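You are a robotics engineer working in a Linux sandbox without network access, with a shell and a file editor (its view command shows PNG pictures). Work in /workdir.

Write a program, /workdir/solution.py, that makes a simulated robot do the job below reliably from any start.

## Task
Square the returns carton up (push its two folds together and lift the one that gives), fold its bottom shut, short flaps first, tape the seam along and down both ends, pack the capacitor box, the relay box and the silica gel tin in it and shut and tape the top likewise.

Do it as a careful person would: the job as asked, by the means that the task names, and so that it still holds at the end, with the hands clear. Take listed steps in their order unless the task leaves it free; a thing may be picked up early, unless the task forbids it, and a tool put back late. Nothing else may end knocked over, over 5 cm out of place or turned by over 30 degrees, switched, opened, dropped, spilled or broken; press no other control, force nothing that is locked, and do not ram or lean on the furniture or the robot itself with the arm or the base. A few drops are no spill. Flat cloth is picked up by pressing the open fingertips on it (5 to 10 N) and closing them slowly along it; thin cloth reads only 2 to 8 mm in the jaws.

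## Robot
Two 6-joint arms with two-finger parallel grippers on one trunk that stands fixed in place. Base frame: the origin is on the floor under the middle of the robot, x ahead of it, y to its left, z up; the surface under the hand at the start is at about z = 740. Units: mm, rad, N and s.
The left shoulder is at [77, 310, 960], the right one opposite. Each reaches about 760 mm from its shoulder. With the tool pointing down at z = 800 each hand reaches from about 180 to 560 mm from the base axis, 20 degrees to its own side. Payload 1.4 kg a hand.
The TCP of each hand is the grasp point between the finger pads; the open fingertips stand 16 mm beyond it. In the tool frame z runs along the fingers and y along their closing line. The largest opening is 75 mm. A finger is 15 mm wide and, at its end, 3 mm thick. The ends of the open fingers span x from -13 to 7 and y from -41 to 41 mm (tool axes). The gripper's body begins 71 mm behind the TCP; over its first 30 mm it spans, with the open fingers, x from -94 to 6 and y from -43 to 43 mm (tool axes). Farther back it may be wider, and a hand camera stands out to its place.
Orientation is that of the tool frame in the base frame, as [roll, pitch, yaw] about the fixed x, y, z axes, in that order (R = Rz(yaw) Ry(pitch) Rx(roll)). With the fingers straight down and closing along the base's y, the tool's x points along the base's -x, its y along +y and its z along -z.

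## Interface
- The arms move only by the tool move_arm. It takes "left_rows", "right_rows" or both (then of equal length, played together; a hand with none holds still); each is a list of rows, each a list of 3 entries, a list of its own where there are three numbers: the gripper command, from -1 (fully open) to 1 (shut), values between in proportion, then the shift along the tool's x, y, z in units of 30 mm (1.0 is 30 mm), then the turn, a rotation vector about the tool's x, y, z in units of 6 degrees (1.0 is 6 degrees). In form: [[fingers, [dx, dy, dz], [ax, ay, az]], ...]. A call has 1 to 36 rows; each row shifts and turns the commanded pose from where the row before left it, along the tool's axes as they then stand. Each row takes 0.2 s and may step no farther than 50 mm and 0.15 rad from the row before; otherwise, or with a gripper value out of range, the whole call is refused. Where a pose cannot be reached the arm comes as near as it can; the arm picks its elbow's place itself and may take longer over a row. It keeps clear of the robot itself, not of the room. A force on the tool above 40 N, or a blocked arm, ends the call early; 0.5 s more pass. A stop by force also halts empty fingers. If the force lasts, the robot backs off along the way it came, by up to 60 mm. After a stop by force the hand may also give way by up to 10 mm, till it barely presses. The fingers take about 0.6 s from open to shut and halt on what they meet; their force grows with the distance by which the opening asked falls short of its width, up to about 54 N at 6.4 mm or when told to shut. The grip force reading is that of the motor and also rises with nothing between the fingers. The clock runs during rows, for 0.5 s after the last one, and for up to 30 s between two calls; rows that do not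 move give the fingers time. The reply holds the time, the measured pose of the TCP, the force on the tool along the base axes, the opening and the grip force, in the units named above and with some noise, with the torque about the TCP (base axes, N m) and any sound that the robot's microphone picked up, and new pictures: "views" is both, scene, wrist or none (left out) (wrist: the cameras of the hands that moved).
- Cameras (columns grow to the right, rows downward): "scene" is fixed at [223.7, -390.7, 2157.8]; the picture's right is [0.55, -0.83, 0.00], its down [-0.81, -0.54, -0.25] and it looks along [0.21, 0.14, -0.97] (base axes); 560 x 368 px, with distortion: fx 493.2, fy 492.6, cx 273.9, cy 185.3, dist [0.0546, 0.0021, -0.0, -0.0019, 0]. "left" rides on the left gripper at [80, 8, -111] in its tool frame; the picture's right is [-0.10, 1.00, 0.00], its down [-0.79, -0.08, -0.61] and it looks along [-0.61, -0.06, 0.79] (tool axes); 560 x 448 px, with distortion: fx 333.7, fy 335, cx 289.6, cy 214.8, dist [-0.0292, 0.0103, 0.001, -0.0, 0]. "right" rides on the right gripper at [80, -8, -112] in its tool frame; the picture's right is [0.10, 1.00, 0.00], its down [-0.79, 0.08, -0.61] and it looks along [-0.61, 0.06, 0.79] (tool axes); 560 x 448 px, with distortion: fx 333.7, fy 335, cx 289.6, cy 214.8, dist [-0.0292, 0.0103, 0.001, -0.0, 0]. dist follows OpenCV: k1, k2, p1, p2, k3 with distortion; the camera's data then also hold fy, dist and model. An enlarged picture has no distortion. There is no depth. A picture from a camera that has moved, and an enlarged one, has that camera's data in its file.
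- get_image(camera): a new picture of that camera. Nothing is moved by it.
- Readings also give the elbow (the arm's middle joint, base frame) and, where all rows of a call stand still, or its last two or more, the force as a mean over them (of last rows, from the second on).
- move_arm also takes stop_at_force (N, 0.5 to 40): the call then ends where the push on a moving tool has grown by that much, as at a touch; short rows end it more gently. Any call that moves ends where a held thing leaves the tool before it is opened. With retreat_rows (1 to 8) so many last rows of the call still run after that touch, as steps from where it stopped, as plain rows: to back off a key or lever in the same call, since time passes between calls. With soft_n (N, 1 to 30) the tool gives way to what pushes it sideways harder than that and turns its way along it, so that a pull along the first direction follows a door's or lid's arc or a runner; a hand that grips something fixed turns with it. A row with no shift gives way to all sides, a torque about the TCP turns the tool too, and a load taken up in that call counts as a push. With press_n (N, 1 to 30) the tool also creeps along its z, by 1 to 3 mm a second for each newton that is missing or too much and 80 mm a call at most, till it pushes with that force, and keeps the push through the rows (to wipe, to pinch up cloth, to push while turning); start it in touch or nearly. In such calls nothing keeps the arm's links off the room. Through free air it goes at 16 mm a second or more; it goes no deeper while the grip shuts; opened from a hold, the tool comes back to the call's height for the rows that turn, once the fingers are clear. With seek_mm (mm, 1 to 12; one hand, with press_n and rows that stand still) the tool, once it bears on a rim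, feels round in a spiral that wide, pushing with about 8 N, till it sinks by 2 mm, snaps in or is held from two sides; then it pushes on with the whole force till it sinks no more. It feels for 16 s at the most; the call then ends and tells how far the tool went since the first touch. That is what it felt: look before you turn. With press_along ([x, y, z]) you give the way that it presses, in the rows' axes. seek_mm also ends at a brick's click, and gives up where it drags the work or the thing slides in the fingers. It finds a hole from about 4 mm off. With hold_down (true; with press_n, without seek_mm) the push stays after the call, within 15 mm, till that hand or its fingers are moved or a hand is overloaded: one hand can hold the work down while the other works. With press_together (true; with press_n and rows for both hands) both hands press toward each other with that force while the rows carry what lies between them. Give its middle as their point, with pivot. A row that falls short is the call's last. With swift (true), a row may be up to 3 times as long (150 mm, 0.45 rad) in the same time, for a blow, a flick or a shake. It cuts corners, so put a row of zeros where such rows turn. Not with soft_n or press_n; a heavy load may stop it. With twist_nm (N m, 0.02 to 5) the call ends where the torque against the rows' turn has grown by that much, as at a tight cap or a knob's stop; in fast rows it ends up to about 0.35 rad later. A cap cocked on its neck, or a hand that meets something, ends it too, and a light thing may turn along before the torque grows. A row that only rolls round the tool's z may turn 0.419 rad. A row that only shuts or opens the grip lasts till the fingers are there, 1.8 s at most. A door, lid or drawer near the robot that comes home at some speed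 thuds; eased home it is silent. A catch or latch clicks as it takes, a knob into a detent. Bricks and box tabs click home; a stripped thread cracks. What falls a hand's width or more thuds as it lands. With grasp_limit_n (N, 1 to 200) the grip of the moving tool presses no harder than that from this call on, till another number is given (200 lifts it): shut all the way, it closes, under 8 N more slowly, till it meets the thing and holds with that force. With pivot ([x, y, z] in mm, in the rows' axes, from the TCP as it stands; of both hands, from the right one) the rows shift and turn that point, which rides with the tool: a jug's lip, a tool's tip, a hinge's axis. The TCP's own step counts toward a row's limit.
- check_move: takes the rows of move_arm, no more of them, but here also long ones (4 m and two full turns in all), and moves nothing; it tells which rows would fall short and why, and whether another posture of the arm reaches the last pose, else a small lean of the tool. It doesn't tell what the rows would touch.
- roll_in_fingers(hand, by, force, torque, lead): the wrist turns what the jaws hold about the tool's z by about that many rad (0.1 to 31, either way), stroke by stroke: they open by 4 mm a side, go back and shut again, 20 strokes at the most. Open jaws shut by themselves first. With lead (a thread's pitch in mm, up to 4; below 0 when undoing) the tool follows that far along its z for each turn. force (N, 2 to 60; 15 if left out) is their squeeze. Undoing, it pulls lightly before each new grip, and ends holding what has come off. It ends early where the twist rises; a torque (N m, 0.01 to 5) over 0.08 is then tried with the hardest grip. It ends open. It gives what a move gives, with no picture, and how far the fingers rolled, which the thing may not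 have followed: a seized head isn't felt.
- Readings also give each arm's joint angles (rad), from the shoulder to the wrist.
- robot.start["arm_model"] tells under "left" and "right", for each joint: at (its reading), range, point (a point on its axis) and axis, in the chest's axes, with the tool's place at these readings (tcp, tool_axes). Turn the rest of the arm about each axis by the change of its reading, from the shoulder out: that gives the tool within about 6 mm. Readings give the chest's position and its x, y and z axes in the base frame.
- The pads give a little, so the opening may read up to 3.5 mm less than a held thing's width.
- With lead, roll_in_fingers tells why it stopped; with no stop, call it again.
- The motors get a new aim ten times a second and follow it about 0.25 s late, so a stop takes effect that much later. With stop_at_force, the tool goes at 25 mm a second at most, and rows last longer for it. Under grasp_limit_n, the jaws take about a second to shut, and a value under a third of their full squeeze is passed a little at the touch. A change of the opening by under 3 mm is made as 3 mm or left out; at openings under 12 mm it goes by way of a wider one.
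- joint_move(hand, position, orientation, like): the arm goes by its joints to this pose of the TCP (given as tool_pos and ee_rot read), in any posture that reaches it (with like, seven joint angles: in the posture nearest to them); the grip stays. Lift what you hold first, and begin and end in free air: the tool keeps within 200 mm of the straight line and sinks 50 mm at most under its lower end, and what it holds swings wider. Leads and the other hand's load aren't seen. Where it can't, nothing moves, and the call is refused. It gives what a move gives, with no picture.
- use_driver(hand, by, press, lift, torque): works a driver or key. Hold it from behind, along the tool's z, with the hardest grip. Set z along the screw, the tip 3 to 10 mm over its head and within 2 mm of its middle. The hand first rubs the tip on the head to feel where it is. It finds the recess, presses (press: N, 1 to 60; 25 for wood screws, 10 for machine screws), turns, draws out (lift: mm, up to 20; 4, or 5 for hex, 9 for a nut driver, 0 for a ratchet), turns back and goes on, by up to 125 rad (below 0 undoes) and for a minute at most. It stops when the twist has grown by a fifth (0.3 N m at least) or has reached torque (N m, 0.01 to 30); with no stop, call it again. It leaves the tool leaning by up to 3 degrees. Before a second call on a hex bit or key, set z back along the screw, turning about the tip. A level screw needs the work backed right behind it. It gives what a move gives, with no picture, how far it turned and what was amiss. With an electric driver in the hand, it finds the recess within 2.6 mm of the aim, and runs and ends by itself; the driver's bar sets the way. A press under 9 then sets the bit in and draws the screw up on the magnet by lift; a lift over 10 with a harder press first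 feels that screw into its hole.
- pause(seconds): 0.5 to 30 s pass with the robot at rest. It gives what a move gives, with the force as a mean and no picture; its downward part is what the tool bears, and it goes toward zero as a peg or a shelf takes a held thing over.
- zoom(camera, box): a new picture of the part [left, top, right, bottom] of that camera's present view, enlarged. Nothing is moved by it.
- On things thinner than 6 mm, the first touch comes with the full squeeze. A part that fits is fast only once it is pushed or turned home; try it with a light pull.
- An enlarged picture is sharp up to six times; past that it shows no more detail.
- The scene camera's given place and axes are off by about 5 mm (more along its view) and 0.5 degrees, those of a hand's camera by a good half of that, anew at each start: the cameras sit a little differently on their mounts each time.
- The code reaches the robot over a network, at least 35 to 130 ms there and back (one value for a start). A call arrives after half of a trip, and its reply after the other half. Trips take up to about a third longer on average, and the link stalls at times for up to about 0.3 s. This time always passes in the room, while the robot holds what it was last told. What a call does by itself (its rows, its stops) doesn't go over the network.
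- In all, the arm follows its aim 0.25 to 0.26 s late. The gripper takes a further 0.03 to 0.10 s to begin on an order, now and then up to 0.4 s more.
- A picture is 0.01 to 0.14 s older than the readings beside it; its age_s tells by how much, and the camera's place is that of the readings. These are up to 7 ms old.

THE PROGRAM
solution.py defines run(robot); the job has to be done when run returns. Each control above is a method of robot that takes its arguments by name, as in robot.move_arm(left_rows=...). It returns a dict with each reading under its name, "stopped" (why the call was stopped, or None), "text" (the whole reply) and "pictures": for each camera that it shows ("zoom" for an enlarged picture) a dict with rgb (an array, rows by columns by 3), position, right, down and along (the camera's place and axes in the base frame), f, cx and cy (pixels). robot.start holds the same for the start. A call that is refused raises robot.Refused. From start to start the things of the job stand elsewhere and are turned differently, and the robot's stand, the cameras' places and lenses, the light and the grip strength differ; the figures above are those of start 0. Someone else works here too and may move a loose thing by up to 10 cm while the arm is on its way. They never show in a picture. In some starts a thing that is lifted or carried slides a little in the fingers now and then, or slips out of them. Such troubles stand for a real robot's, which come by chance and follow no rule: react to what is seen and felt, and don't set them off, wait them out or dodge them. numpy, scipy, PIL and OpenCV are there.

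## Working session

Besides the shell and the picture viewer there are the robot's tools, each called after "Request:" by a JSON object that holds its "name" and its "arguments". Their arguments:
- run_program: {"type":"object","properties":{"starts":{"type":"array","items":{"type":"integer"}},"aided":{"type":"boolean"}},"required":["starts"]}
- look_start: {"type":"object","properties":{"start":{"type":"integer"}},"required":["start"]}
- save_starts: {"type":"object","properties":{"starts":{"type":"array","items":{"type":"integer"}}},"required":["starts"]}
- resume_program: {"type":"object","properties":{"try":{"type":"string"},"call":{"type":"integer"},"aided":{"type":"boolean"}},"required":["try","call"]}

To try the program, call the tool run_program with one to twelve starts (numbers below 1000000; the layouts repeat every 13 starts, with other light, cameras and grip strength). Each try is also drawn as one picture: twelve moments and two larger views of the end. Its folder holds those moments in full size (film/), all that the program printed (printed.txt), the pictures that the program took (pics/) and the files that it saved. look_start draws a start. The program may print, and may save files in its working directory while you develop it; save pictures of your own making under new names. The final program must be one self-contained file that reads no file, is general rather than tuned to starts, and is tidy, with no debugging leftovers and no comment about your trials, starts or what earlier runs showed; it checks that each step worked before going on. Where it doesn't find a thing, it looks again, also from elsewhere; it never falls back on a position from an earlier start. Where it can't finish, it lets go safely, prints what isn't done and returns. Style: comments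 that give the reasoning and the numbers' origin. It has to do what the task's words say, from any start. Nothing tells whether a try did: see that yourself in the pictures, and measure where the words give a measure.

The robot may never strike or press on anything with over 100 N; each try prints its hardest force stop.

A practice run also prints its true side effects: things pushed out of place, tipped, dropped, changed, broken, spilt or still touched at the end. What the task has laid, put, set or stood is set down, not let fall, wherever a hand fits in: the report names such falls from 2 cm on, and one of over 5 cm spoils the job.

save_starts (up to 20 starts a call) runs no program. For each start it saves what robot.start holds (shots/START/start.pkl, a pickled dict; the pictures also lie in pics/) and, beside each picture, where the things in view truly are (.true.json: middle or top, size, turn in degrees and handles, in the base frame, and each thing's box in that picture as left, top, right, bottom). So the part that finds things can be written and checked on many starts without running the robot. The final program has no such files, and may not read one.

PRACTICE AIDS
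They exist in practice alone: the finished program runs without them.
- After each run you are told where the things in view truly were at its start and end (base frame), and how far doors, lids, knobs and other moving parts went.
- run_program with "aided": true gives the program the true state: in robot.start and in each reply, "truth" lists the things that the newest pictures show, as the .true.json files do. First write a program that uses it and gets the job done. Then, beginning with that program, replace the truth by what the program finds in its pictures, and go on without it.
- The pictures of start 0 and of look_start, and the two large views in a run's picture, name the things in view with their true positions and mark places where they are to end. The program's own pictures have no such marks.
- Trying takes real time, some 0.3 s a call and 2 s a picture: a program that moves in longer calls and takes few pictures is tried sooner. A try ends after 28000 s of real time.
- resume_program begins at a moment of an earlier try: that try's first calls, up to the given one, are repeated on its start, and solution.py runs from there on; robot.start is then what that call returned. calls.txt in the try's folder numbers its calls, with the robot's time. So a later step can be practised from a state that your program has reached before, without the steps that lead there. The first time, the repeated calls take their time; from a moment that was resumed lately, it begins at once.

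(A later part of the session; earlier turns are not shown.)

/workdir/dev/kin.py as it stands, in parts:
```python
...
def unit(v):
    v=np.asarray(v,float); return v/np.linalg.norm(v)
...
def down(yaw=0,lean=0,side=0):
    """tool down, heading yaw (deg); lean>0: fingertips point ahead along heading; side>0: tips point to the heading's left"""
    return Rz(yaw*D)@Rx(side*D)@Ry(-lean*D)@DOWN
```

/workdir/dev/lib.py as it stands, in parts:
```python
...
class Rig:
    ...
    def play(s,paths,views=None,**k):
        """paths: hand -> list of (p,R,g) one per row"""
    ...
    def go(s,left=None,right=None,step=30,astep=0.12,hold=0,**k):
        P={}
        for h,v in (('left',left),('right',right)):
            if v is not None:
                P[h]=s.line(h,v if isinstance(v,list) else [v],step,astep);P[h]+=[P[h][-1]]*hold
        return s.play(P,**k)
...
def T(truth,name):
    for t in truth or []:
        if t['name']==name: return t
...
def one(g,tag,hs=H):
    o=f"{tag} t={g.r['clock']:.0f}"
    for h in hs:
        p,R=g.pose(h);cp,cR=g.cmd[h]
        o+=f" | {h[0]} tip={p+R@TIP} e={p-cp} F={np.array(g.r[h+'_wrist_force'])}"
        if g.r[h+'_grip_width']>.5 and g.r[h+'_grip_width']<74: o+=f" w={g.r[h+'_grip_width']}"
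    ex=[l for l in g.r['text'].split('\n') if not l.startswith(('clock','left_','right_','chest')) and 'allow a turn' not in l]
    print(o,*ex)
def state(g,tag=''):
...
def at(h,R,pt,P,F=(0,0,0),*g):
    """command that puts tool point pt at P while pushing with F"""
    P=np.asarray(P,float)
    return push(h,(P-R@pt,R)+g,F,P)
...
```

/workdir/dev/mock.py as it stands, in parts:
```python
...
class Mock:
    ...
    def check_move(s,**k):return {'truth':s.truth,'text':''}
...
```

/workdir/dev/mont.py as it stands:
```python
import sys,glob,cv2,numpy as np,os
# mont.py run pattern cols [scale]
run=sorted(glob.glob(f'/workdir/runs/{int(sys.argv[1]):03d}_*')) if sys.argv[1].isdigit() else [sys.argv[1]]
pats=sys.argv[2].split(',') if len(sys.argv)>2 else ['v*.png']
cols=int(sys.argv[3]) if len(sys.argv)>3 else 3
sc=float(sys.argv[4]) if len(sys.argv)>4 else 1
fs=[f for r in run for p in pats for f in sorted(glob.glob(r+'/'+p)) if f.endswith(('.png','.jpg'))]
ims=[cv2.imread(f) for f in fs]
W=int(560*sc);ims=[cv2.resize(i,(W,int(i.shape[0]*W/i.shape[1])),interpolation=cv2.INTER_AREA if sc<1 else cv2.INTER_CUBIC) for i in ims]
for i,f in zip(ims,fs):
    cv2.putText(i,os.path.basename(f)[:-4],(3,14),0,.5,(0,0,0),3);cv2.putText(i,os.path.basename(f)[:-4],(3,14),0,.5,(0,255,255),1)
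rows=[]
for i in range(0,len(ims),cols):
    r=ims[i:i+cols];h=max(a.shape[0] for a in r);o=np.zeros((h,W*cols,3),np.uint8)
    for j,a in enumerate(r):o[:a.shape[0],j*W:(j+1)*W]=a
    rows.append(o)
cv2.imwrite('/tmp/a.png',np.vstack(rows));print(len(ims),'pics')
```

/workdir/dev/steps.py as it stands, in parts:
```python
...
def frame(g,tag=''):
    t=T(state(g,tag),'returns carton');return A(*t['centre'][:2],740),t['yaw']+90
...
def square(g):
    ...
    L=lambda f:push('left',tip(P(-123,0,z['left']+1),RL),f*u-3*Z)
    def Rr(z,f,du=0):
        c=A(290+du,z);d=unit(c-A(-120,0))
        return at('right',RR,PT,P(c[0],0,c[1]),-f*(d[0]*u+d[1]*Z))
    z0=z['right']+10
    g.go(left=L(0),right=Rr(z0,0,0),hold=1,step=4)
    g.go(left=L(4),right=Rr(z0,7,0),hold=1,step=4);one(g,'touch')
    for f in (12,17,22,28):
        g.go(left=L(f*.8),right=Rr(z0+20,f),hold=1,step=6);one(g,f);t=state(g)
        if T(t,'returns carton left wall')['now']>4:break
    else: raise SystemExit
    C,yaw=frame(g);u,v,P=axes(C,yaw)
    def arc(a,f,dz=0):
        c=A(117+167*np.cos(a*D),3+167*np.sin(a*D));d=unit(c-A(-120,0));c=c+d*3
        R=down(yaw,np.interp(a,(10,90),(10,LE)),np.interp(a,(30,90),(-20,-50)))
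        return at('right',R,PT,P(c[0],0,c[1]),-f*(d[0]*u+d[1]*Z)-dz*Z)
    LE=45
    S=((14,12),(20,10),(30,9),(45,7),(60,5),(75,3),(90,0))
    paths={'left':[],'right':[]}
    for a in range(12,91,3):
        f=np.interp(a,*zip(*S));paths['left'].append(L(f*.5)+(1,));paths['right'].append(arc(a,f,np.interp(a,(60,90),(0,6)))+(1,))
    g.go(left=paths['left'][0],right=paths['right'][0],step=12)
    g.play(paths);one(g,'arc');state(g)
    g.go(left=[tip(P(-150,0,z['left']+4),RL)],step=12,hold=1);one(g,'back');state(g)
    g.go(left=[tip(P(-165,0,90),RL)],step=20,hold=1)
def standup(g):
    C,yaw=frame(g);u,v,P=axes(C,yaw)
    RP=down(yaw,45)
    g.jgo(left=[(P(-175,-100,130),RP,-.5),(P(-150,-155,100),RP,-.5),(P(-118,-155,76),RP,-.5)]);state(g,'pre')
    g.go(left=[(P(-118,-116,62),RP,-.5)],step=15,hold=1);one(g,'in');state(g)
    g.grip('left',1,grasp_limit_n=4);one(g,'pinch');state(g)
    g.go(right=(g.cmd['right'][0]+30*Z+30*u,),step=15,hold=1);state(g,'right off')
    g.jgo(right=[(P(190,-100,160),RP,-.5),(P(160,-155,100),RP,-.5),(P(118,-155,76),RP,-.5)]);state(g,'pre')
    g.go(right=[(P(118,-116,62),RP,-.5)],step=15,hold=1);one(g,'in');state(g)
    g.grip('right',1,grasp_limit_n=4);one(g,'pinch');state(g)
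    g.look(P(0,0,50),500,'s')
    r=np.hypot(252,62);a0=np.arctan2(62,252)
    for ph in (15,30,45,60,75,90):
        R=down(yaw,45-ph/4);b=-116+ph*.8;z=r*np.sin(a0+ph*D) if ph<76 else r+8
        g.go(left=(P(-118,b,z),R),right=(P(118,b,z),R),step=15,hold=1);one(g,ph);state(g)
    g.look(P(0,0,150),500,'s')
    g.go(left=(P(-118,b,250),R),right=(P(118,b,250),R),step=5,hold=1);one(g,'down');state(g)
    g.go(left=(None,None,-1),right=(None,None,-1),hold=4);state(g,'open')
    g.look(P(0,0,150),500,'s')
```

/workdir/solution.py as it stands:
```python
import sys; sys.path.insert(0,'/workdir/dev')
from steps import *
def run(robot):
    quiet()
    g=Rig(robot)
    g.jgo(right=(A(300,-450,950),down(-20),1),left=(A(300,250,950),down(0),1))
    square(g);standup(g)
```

```bash
cd /workdir; python3 - <<'E'
s=open('/workdir/dev/steps.py').read()
s=s.replace("np.interp(a,(30,90),(-20,-50))","np.interp(a,(30,90),(-20,-15))").replace("LE=45","LE=32")
s=s.replace("(75,3),(90,0))","(75,4),(90,2),(96,1))").replace("range(12,91,3)","range(12,97,3)").replace("arc(a,f,np.interp(a,(60,90),(0,6)))","arc(a,f)")
s=s.replace("L(f*.5)+(1,)","L(f*.5 if a<80 else 0)+(1,)")
s=s.replace("    g.play(paths);one","    g.play(paths);g.go(right=(None,),hold=1);one")
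s=s.replace("def standup(g):\n    C,yaw=frame(g);","def lw(g):\n    return T(g.robot.check_move(right_rows=[[g.g['right'],[0,0,0],[0,0,0]]])['truth'],'returns carton left wall')['now']\ndef standup(g):\n    if 10!=lw(g)<60:raise SystemExit\n    C,yaw=frame(g);")
s=s.replace("P(-150,-155,100)","P(-150,-152,110)").replace("P(160,-155,100)","P(160,-152,110)")
open('/workdir/dev/steps.py','w').write(s)
E
python3 dev/mock.py 6
```

```text
mock end    STATE  C=[491.0, -7.0, 742.
```

Request:
{"name": "run_program", "arguments": {"starts": [6], "aided": true}}

```text
start 6: the program ran to its end; ended at 21 s after 16 calls; force stops 0; side effects: w carton is still touched; w carton back is still touched; picture: runs/028_start6/film.png
truly, at the start (base frame, mm): returns carton middle [491.0, -7.0, 742.0], turned -85.0 degrees; capacitor box middle [599.0, 328.0, 769.0], turned -21.0 degrees; returns carton inside top [446.0, -11.0, 828.0], turned -85.0 degrees; relay box middle [494.0, 263.0, 766.0], turned -79.0 degrees; silica gel tin middle [611.0, 190.0, 769.0], turned -178.0 degrees; returns carton front bottom flap middle [397.0, -15.0, 742.0], turned to 0.0 degrees (shut 90.0, open 0.0); returns carton left bottom flap middle [398.0, 21.0, 749.0], turned to 0.0 degrees (shut 90.0, open 0.0); returns carton back bottom flap middle [412.0, -184.0, 752.0], turned to 0.0 degrees (shut 90.0, open 0.0); returns carton left wall middle [488.0, 28.0, 749.0], turned to 2.0 degrees (shut 90.0, open 0.0); returns carton back wall middle [505.0, -176.0, 752.0], turned to 178.0 degrees (shut 90.0, open 0.0); returns carton left top flap middle [578.0, 36.0, 749.0], turned to 0.0 degrees (shut 90.0, open 0.0); returns carton front top flap middle [584.0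, 1.0, 742.0], turned to 0.0 degrees (shut 90.0, open 0.0); returns board middle [492.0, 263.0, 744.0], turned -79.0 degrees; returns carton back top flap middle [599.0, -168.0, 752.0], turned to 0.0 degrees (shut 90.0, open 0.0)
truly, at the end (base frame, mm): returns carton middle [486.0, -2.0, 748.0], turned -85.0 degrees; capacitor box middle [599.0, 328.0, 769.0], turned -21.0 degrees; returns carton inside top [443.0, -3.0, 835.0], turned -85.0 degrees; relay box middle [494.0, 263.0, 766.0], turned -79.0 degrees; silica gel tin middle [611.0, 190.0, 769.0], turned -178.0 degrees; returns carton left wall middle [483.0, 33.0, 753.0], turned to 2.0 degrees (shut 90.0, open 0.0); returns carton back wall middle [501.0, -171.0, 764.0], turned to 178.0 degrees (shut 90.0, open 0.0); returns carton left bottom flap middle [393.0, 25.0, 754.0], turned to 0.0 degrees (shut 90.0, open 0.0); returns carton left top flap middle [573.0, 41.0, 752.0], turned to 0.0 degrees (shut 90.0, open 0.0); returns board middle [492.0, 263.0, 744.0], turned -79.0 degrees; returns carton back bottom flap middle [408.0, -179.0, 765.0], turned to 0.0 degrees (shut 90.0, open 0.0); returns carton front bottom flap middle [393.0, -10.0, 749.0], turned to 0.0 degrees (shut 90.0, open 0.0); returns carton back top flap middle [595.0, -162.0, 762.0], turned to 0.0 degrees (shut 90.0, open 0.0); returns carton front top flap middle [579.0, 6.0, 746.0], turned to 0.3 degrees (shut 90.0, open 0.0); red tape gun middle [496.0, -468.0, 769.0], turned -12.0 degrees; leaflet middle [861.0, -127.0, 873.0], turned -102.0 degrees
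truly, parts that move: returns carton front bottom flap turns from 90 (shut) to 0 (open) degrees: 0 at the start, 0 to 0 on the way, 0 at the end; returns carton left bottom flap turns from 90 (shut) to 0 (open) degrees: 0 at the start, 0 to 0 on the way, 0 at the end; returns carton back bottom flap turns from 90 (shut) to 0 (open) degrees: 0 at the start, 0 to 0 on the way, 0 at the end; returns carton left wall turns from 90 (shut) to 0 (open) degrees: 2 at the start, 2 to 2 on the way, 2 at the end; returns carton back wall turns from 90 (shut) to 0 (open) degrees: 178 at the start, 178 to 178 on the way, 178 at the end; returns carton left top flap turns from 90 (shut) to 0 (open) degrees: 0 at the start, 0 to 0 on the way, 0 at the end; returns carton front top flap turns from 90 (shut) to 0 (open) degrees: 0 at the start, 0 to 0.3 on the way, 0.3 at the end; returns carton back top flap turns from 90 (shut) to 0 (open) degrees: 0 at the start, 0 to 0 on the way, 0 at the end
```

```bash
cd /workdir; cut -c1-160 runs/028_*/out.txt | tail -n +14; python3 dev/mont.py 28 'v*.png' 3 .8
```

```text
28 t=21 | l tip=[471.1 110.9 744.1] e=[  1.1  40.9 -29.3] F=[ 1.9 20.7  1.8] | r tip=[ 516.4 -282.2  760.1] e=[  7.2 -71.8   5. ] F=[  1.3 -23.9   1.4]
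   STATE  C=[486.0, -2.0, 748.0] yaw=-85.0 tilt=2 LW=2Traceback (most recent call last):
  File "/workdir/dev/mont.py", line 17, in <module>
    cv2.imwrite('/tmp/a.png',np.vstack(rows));print(len(ims),'pics')
                             ~~~~~~~~~^^^^^^
    return _nx.concatenate(arrs, 0, dtype=dtype, casting=casting)
           ~~~~~~~~~~~~~~~^^^^^^^^^^^^^^^^^^^^^^^^^^^^^^^^^^^^^^^
ValueError: need at least one array to concatenate
```

```bash
cd /workdir; python3 - <<'E'
s=open('/workdir/dev/steps.py').read()
a=s.index("    def Rr(z,f,du=0):");b=s.index("    else: raise SystemExit")
s=s[:a]+'''    def Rr(z,f,sd=-20):
        c=A(290,z);d=unit(c-A(-120,0))
        return at('right',down(yaw,10,sd),PT,P(c[0],0,c[1]),-f*(d[0]*u+d[1]*Z))
    z0=z['right']+10
    g.go(left=L(0),right=Rr(z0,0,-12),hold=1,step=4)
    g.go(left=L(4),right=Rr(z0,7,-12),hold=1,step=4);one(g,'touch')
    sd=-12
    for f in (11,16,21,26,31):
        g.go(left=L(f*.8),right=Rr(z0+12,f,sd),step=6);state(g,'before')
        sd=4-sd
        g.go(right=Rr(z0+12,f,sd),hold=1,astep=.025);one(g,f);t=state(g)
        if T(t,'returns carton left wall')['now']>4:break
'''+s[b:]
s=s.replace("f*u-3*Z","f*u-(4+.3*f)*Z").replace("np.interp(a,(30,90),(-20,-15))","np.interp(a,(12,45),(sd,-15))")
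open('/workdir/dev/steps.py','w').write(s)
E
python3 dev/mock.py 6
```

```text
mock end    STATE  C=[491.0, -7.0, 742.
```

Request:
{"name": "run_program", "arguments": {"starts": [6], "aided": true}}

```text
start 6: the program ran to its end; ended at 77 s after 63 calls; force stops 0; side effects: none; picture: runs/029_start6/film.png
truly, at the start (base frame, mm): returns carton middle [491.0, -7.0, 742.0], turned -85.0 degrees; capacitor box middle [599.0, 328.0, 769.0], turned -21.0 degrees; returns carton inside top [446.0, -11.0, 828.0], turned -85.0 degrees; relay box middle [494.0, 263.0, 766.0], turned -79.0 degrees; silica gel tin middle [611.0, 190.0, 769.0], turned -178.0 degrees; returns carton front bottom flap middle [397.0, -15.0, 742.0], turned to 0.0 degrees (shut 90.0, open 0.0); returns carton left bottom flap middle [398.0, 21.0, 749.0], turned to 0.0 degrees (shut 90.0, open 0.0); returns carton back bottom flap middle [412.0, -184.0, 752.0], turned to 0.0 degrees (shut 90.0, open 0.0); returns carton left wall middle [488.0, 28.0, 749.0], turned to 2.0 degrees (shut 90.0, open 0.0); returns carton back wall middle [505.0, -176.0, 752.0], turned to 178.0 degrees (shut 90.0, open 0.0); returns carton left top flap middle [578.0, 36.0, 749.0], turned to 0.0 degrees (shut 90.0, open 0.0); returns carton front top flap middle [584.0, 1.0, 742.0], turned to 0.0 degrees (shut 90.0, open 0.0); returns board middle [492.0, 263.0, 744.0], turned -79.0 degrees; returns carton back top flap middle [599.0, -168.0, 752.0], turned to 0.0 degrees (shut 90.0, open 0.0)
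truly, at the end (base frame, mm): returns carton middle [501.0, 44.0, 742.0], turned -71.0 degrees; capacitor box middle [599.0, 328.0, 769.0], turned -21.0 degrees; returns carton inside top [459.0, 29.0, 828.0], turned -71.0 degrees; relay box middle [494.0, 263.0, 766.0], turned -79.0 degrees; silica gel tin middle [617.0, 193.0, 769.0], turned 176.0 degrees; returns carton back bottom flap middle [459.0, -123.0, 835.0], turned to 0.1 degrees (shut 90.0, open 0.0); returns carton back wall middle [548.0, -93.0, 835.0], turned to 148.3 degrees (shut 90.0, open 0.0); returns carton left wall middle [485.0, 90.0, 790.0], turned to 31.7 degrees (shut 90.0, open 0.0); returns carton left bottom flap middle [400.0, 60.0, 789.0], turned to 1.0 degrees (shut 90.0, open 0.0); returns carton back top flap middle [637.0, -63.0, 835.0], turned to 0.0 degrees (shut 90.0, open 0.0); returns carton left top flap middle [570.0, 119.0, 789.0], turned to 1.0 degrees (shut 90.0, open 0.0); returns carton front bottom flap middle [412.0, 13.0, 742.0], turned to 0.2 degrees (shut 90.0, open 0.0); returns board middle [492.0, 263.0, 744.0], turned -79.0 degrees; returns carton front top flap middle [590.0, 74.0, 742.0], turned to 0.1 degrees (shut 90.0, open 0.0); red tape gun middle [496.0, -468.0, 769.0], turned -12.0 degrees; leaflet middle [861.0, -127.0, 873.0], turned -102.0 degrees
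truly, parts that move: returns carton front bottom flap turns from 90 (shut) to 0 (open) degrees: 0 at the start, -0.3 to 0.4 on the way, 0.2 at the end; returns carton left bottom flap turns from 90 (shut) to 0 (open) degrees: 0 at the start, 0 to 8.6 on the way, 1 at the end; returns carton back bottom flap turns from 90 (shut) to 0 (open) degrees: 0 at the start, 0 to 1.7 on the way, 0.1 at the end; returns carton left wall turns from 90 (shut) to 0 (open) degrees: 2 at the start, 2 to 91.2 on the way, 31.7 at the end; returns carton back wall turns from 90 (shut) to 0 (open) degrees: 178 at the start, 88.9 to 178 on the way, 148.3 at the end; returns carton left top flap turns from 90 (shut) to 0 (open) degrees: 0 at the start, 0 to 1.4 on the way, 1 at the end; returns carton front top flap turns from 90 (shut) to 0 (open) degrees: 0 at the start, 0 to 0.1 on the way, 0.1 at the end; returns carton back top flap turns from 90 (shut) to 0 (open) degrees: 0 at the start, 0 to 0 on the way, 0 at the end
```

```bash
cd /workdir; cut -c1-160 runs/029_*/out.txt | tail -n +7; python3 dev/mont.py 29 'v*.png' 3 .8 2>&1 | tail -1
```

```text
touch t=14 | l tip=[478.9 114.7 741.8] e=[0.8 1.7 1.1] F=[-0.6  2.1  2.6] | r tip=[ 518.7 -293.6  743.5] e=[  1.5 -15.    1.5] F=[ 1.4 -5.5  0.3]
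   STATE before C=[491.0, -4.0, 744.0] yaw=-85.0 tilt=1 LW=2
11 t=21 | l tip=[478.6 112.8 742. ] e=[ 2.4  9.2 -3.3] F=[-2.   8.7  4.6] | r tip=[ 521.5 -289.1  756.2] e=[  7.3 -26.   -7.2] F=[ 4.5 -9.  -2.1]
   STATE  C=[492.0, -4.0, 746.0] yaw=-84.0 tilt=2 LW=2
   STATE before C=[492.0, -3.0, 746.0] yaw=-84.0 tilt=2 LW=2
16 t=27 | l tip=[477.  112.9 742.2] e=[ 2.5 17.  -7.1] F=[ 0.3 10.8  5. ] | r tip=[ 520.6 -287.5  755.1] e=[  6.7 -39.9   2.4] F=[  2.8 -13.1   0.4]
   STATE  C=[490.0, -3.0, 745.0] yaw=-85.0 tilt=2 LW=2
   STATE before C=[489.0, -3.0, 742.0] yaw=-85.0 tilt=0 LW=6
21 t=33 | l tip=[475.1 112.5 742.4] e=[  2.4  24.  -11.1] F=[ 0.9 14.8  5.6] | r tip=[ 524.7 -282.1  758. ] e=[ 15.1 -48.8 -16.7] F=[  0.  -16.7   1.2]
   STATE  C=[491.0, -2.0, 742.0] yaw=-83.0 tilt=0 LW=8
   STATE  C=[491.0, -2.0, 742.0] yaw=-83.0 tilt=0 LW=8
arc t=42 | l tip=[475.  122.1 741.1] e=[-0.1 -3.5  4. ] F=[-0.6  1.5  4. ] | r tip=[ 508.2 -117.6  908.2] e=[ -0.3 -10.6   5.3] F=[-0.6 -1.8  4.6]
   STATE  C=[491.0, 1.0, 743.0] yaw=-83.0 tilt=1 LW=91
back t=43 | l tip=[473.3 146.7 743.8] e=[ 0.5 -0.3 -2.4] F=[ 1.1  0.9 -1.2] | r tip=[ 508.4 -115.9  907.5] e=[-0.1 -9.   4.6] F=[-1.1 -2.2  4.6]
   STATE  C=[491.0, 2.0, 742.0] yaw=-83.0 tilt=0 LW=91
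   STATE  C=[491.0, 4.0, 742.0] yaw=-83.0 tilt=0 LW=91
   STATE pre C=[460.0, 40.0, 746.0] yaw=-72.0 tilt=2 KBF=1 LBF=5 LTF=1 LW=70
in t=50 | l tip=[372.9 130.6 794.6] e=[-1.9 20.5  1.4] F=[-11.3  10.3  13. ] w=55.4 | r tip=[ 524.4 -132.7  915.1] e=[ 15.2 -24.7  11.2] F=[  5.9 -10.2   0. ]
   STATE  C=[487.0, 25.0, 743.0] yaw=-75.0 tilt=1 KBF=2 LBF=9 LTF=1 LW=73
pinch t=54 | l tip=[371.1 119.5 789.8] e=[-3.6 10.2 -2.9] F=[-5.2  6.2  3.1] | r tip=[ 520.  -126.3  912.7] e=[ 11.  -18.7   9.1] F=[ 3.9 -5.4  0.7]
   STATE  C=[483.0, 34.0, 742.0] yaw=-75.0 tilt=0 KBF=2 LBF=6 LTF=1 LW=73
   STATE right off C=[481.0, 35.0, 742.0] yaw=-75.0 tilt=0 KBF=2 LBF=1 LTF=1 LW=32
   STATE pre C=[481.0, 35.0, 742.0] yaw=-75.0 tilt=0 KBF=2 LBF=1 LTF=1 LW=32
in t=59 | l tip=[374.6 111.5 792. ] e=[-0.2  2.7 -0.8] F=[-0.6  1.2  0.2] | r tip=[ 402.  -128.9  791.1] e=[-1.5 -3.2 -1.6] F=[-1.9 -0.6  1.7] w=56.6
   STATE  C=[498.0, 46.0, 742.0] yaw=-73.0 tilt=0 KBF=2 LBF=1 LTF=1 LW=28
pinch t=63 | l tip=[374.7 111.3 792. ] e=[-0.1  2.5 -0.8] F=[-1.2  0.9 -0.4] | r tip=[ 404.3 -127.4  792. ] e=[ 0.8 -1.7 -0.8] F=[-0.3 -0.5  0.1]
   STATE  C=[498.0, 46.0, 742.0] yaw=-73.0 tilt=0 KBF=2 LBF=1 LTF=1 LW=28
15 t=65 | l tip=[387.  109.8 852.9] e=[ 0.9 -0.2 -2.2] F=[ 0.3 -0.8 -1.3] | r tip=[ 416.8 -125.5  854.1] e=[ 1.9 -1.2 -1. ] F=[-0.5  0.3 -1.4]
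   STATE  C=[501.0, 44.0, 742.0] yaw=-71.0 tilt=0 LBF=1 LTF=1 LW=32
30 t=67 | l tip=[398.8 111.3 907.9] e=[ 1.5 -0.1 -1. ] F=[-0.5  0.9 -0.9] | r tip=[ 426.9 -123.9  909.1] e=[ 0.7 -1.   0.2] F=[-0.8  0.4 -0.5]
   STATE  C=[501.0, 44.0, 742.0] yaw=-71.0 tilt=0 LBF=1 LTF=1 LW=32
45 t=69 | l tip=[409.8 112.  950.3] e=[ 1.2 -0.8 -0.2] F=[-1.3 -0.6  0.4] | r tip=[ 438.9 -123.3  950.4] e=[ 1.5 -1.7 -0. ] F=[-1.8 -1.1 -0.3]
   STATE  C=[501.0, 44.0, 742.0] yaw=-71.0 tilt=0 LBF=1 LTF=1 LW=32
60 t=70 | l tip=[419.9 113.6 976.3] e=[ 0.2 -0.5 -0.6] F=[-1.7  1.1 -0.8] | r tip=[ 449.3 -121.8  976.9] e=[ 0.9 -1.6 -0. ] F=[-1.3 -1.2 -1.5]
   STATE  C=[501.0, 44.0, 742.0] yaw=-71.0 tilt=0 LBF=1 LTF=1 LW=32
75 t=71 | l tip=[431.9 114.9 986.4] e=[ 1.2 -0.6 -0.1] F=[-2.6  2.1 -1.9] | r tip=[ 460.4 -119.8  986.9] e=[ 0.9 -1.1  0.4] F=[-3.3 -0.4 -1.4]
   STATE  C=[501.0, 44.0, 742.0] yaw=-71.0 tilt=0 LBF=1 LTF=1 LW=32
90 t=72 | l tip=[443.4 116.  993.7] e=[ 1.6 -1.  -0.2] F=[-2.2  0.8 -0.9] | r tip=[ 471.8 -119.9  994. ] e=[ 1.1 -2.5 -0. ] F=[-2.3 -0.7 -1.9]
   STATE  C=[501.0, 44.0, 742.0] yaw=-71.0 tilt=0 LBF=1 LTF=1 LW=32
down t=74 | l tip=[441.9 116.2 975.8] e=[ 0.2 -0.8 -0.5] F=[ 1.8 -0.7  1.1] | r tip=[ 470.6 -119.3  976. ] e=[-0.  -1.8 -0.4] F=[2.3 1.2 0.2]
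   STATE  C=[501.0, 44.0, 742.0] yaw=-71.0 tilt=0 LBF=1 LTF=1 LW=32
   STATE open C=[501.0, 44.0, 742.0] yaw=-71.0 tilt=0 LBF=1 LTF=1 LW=32
3 pics
```

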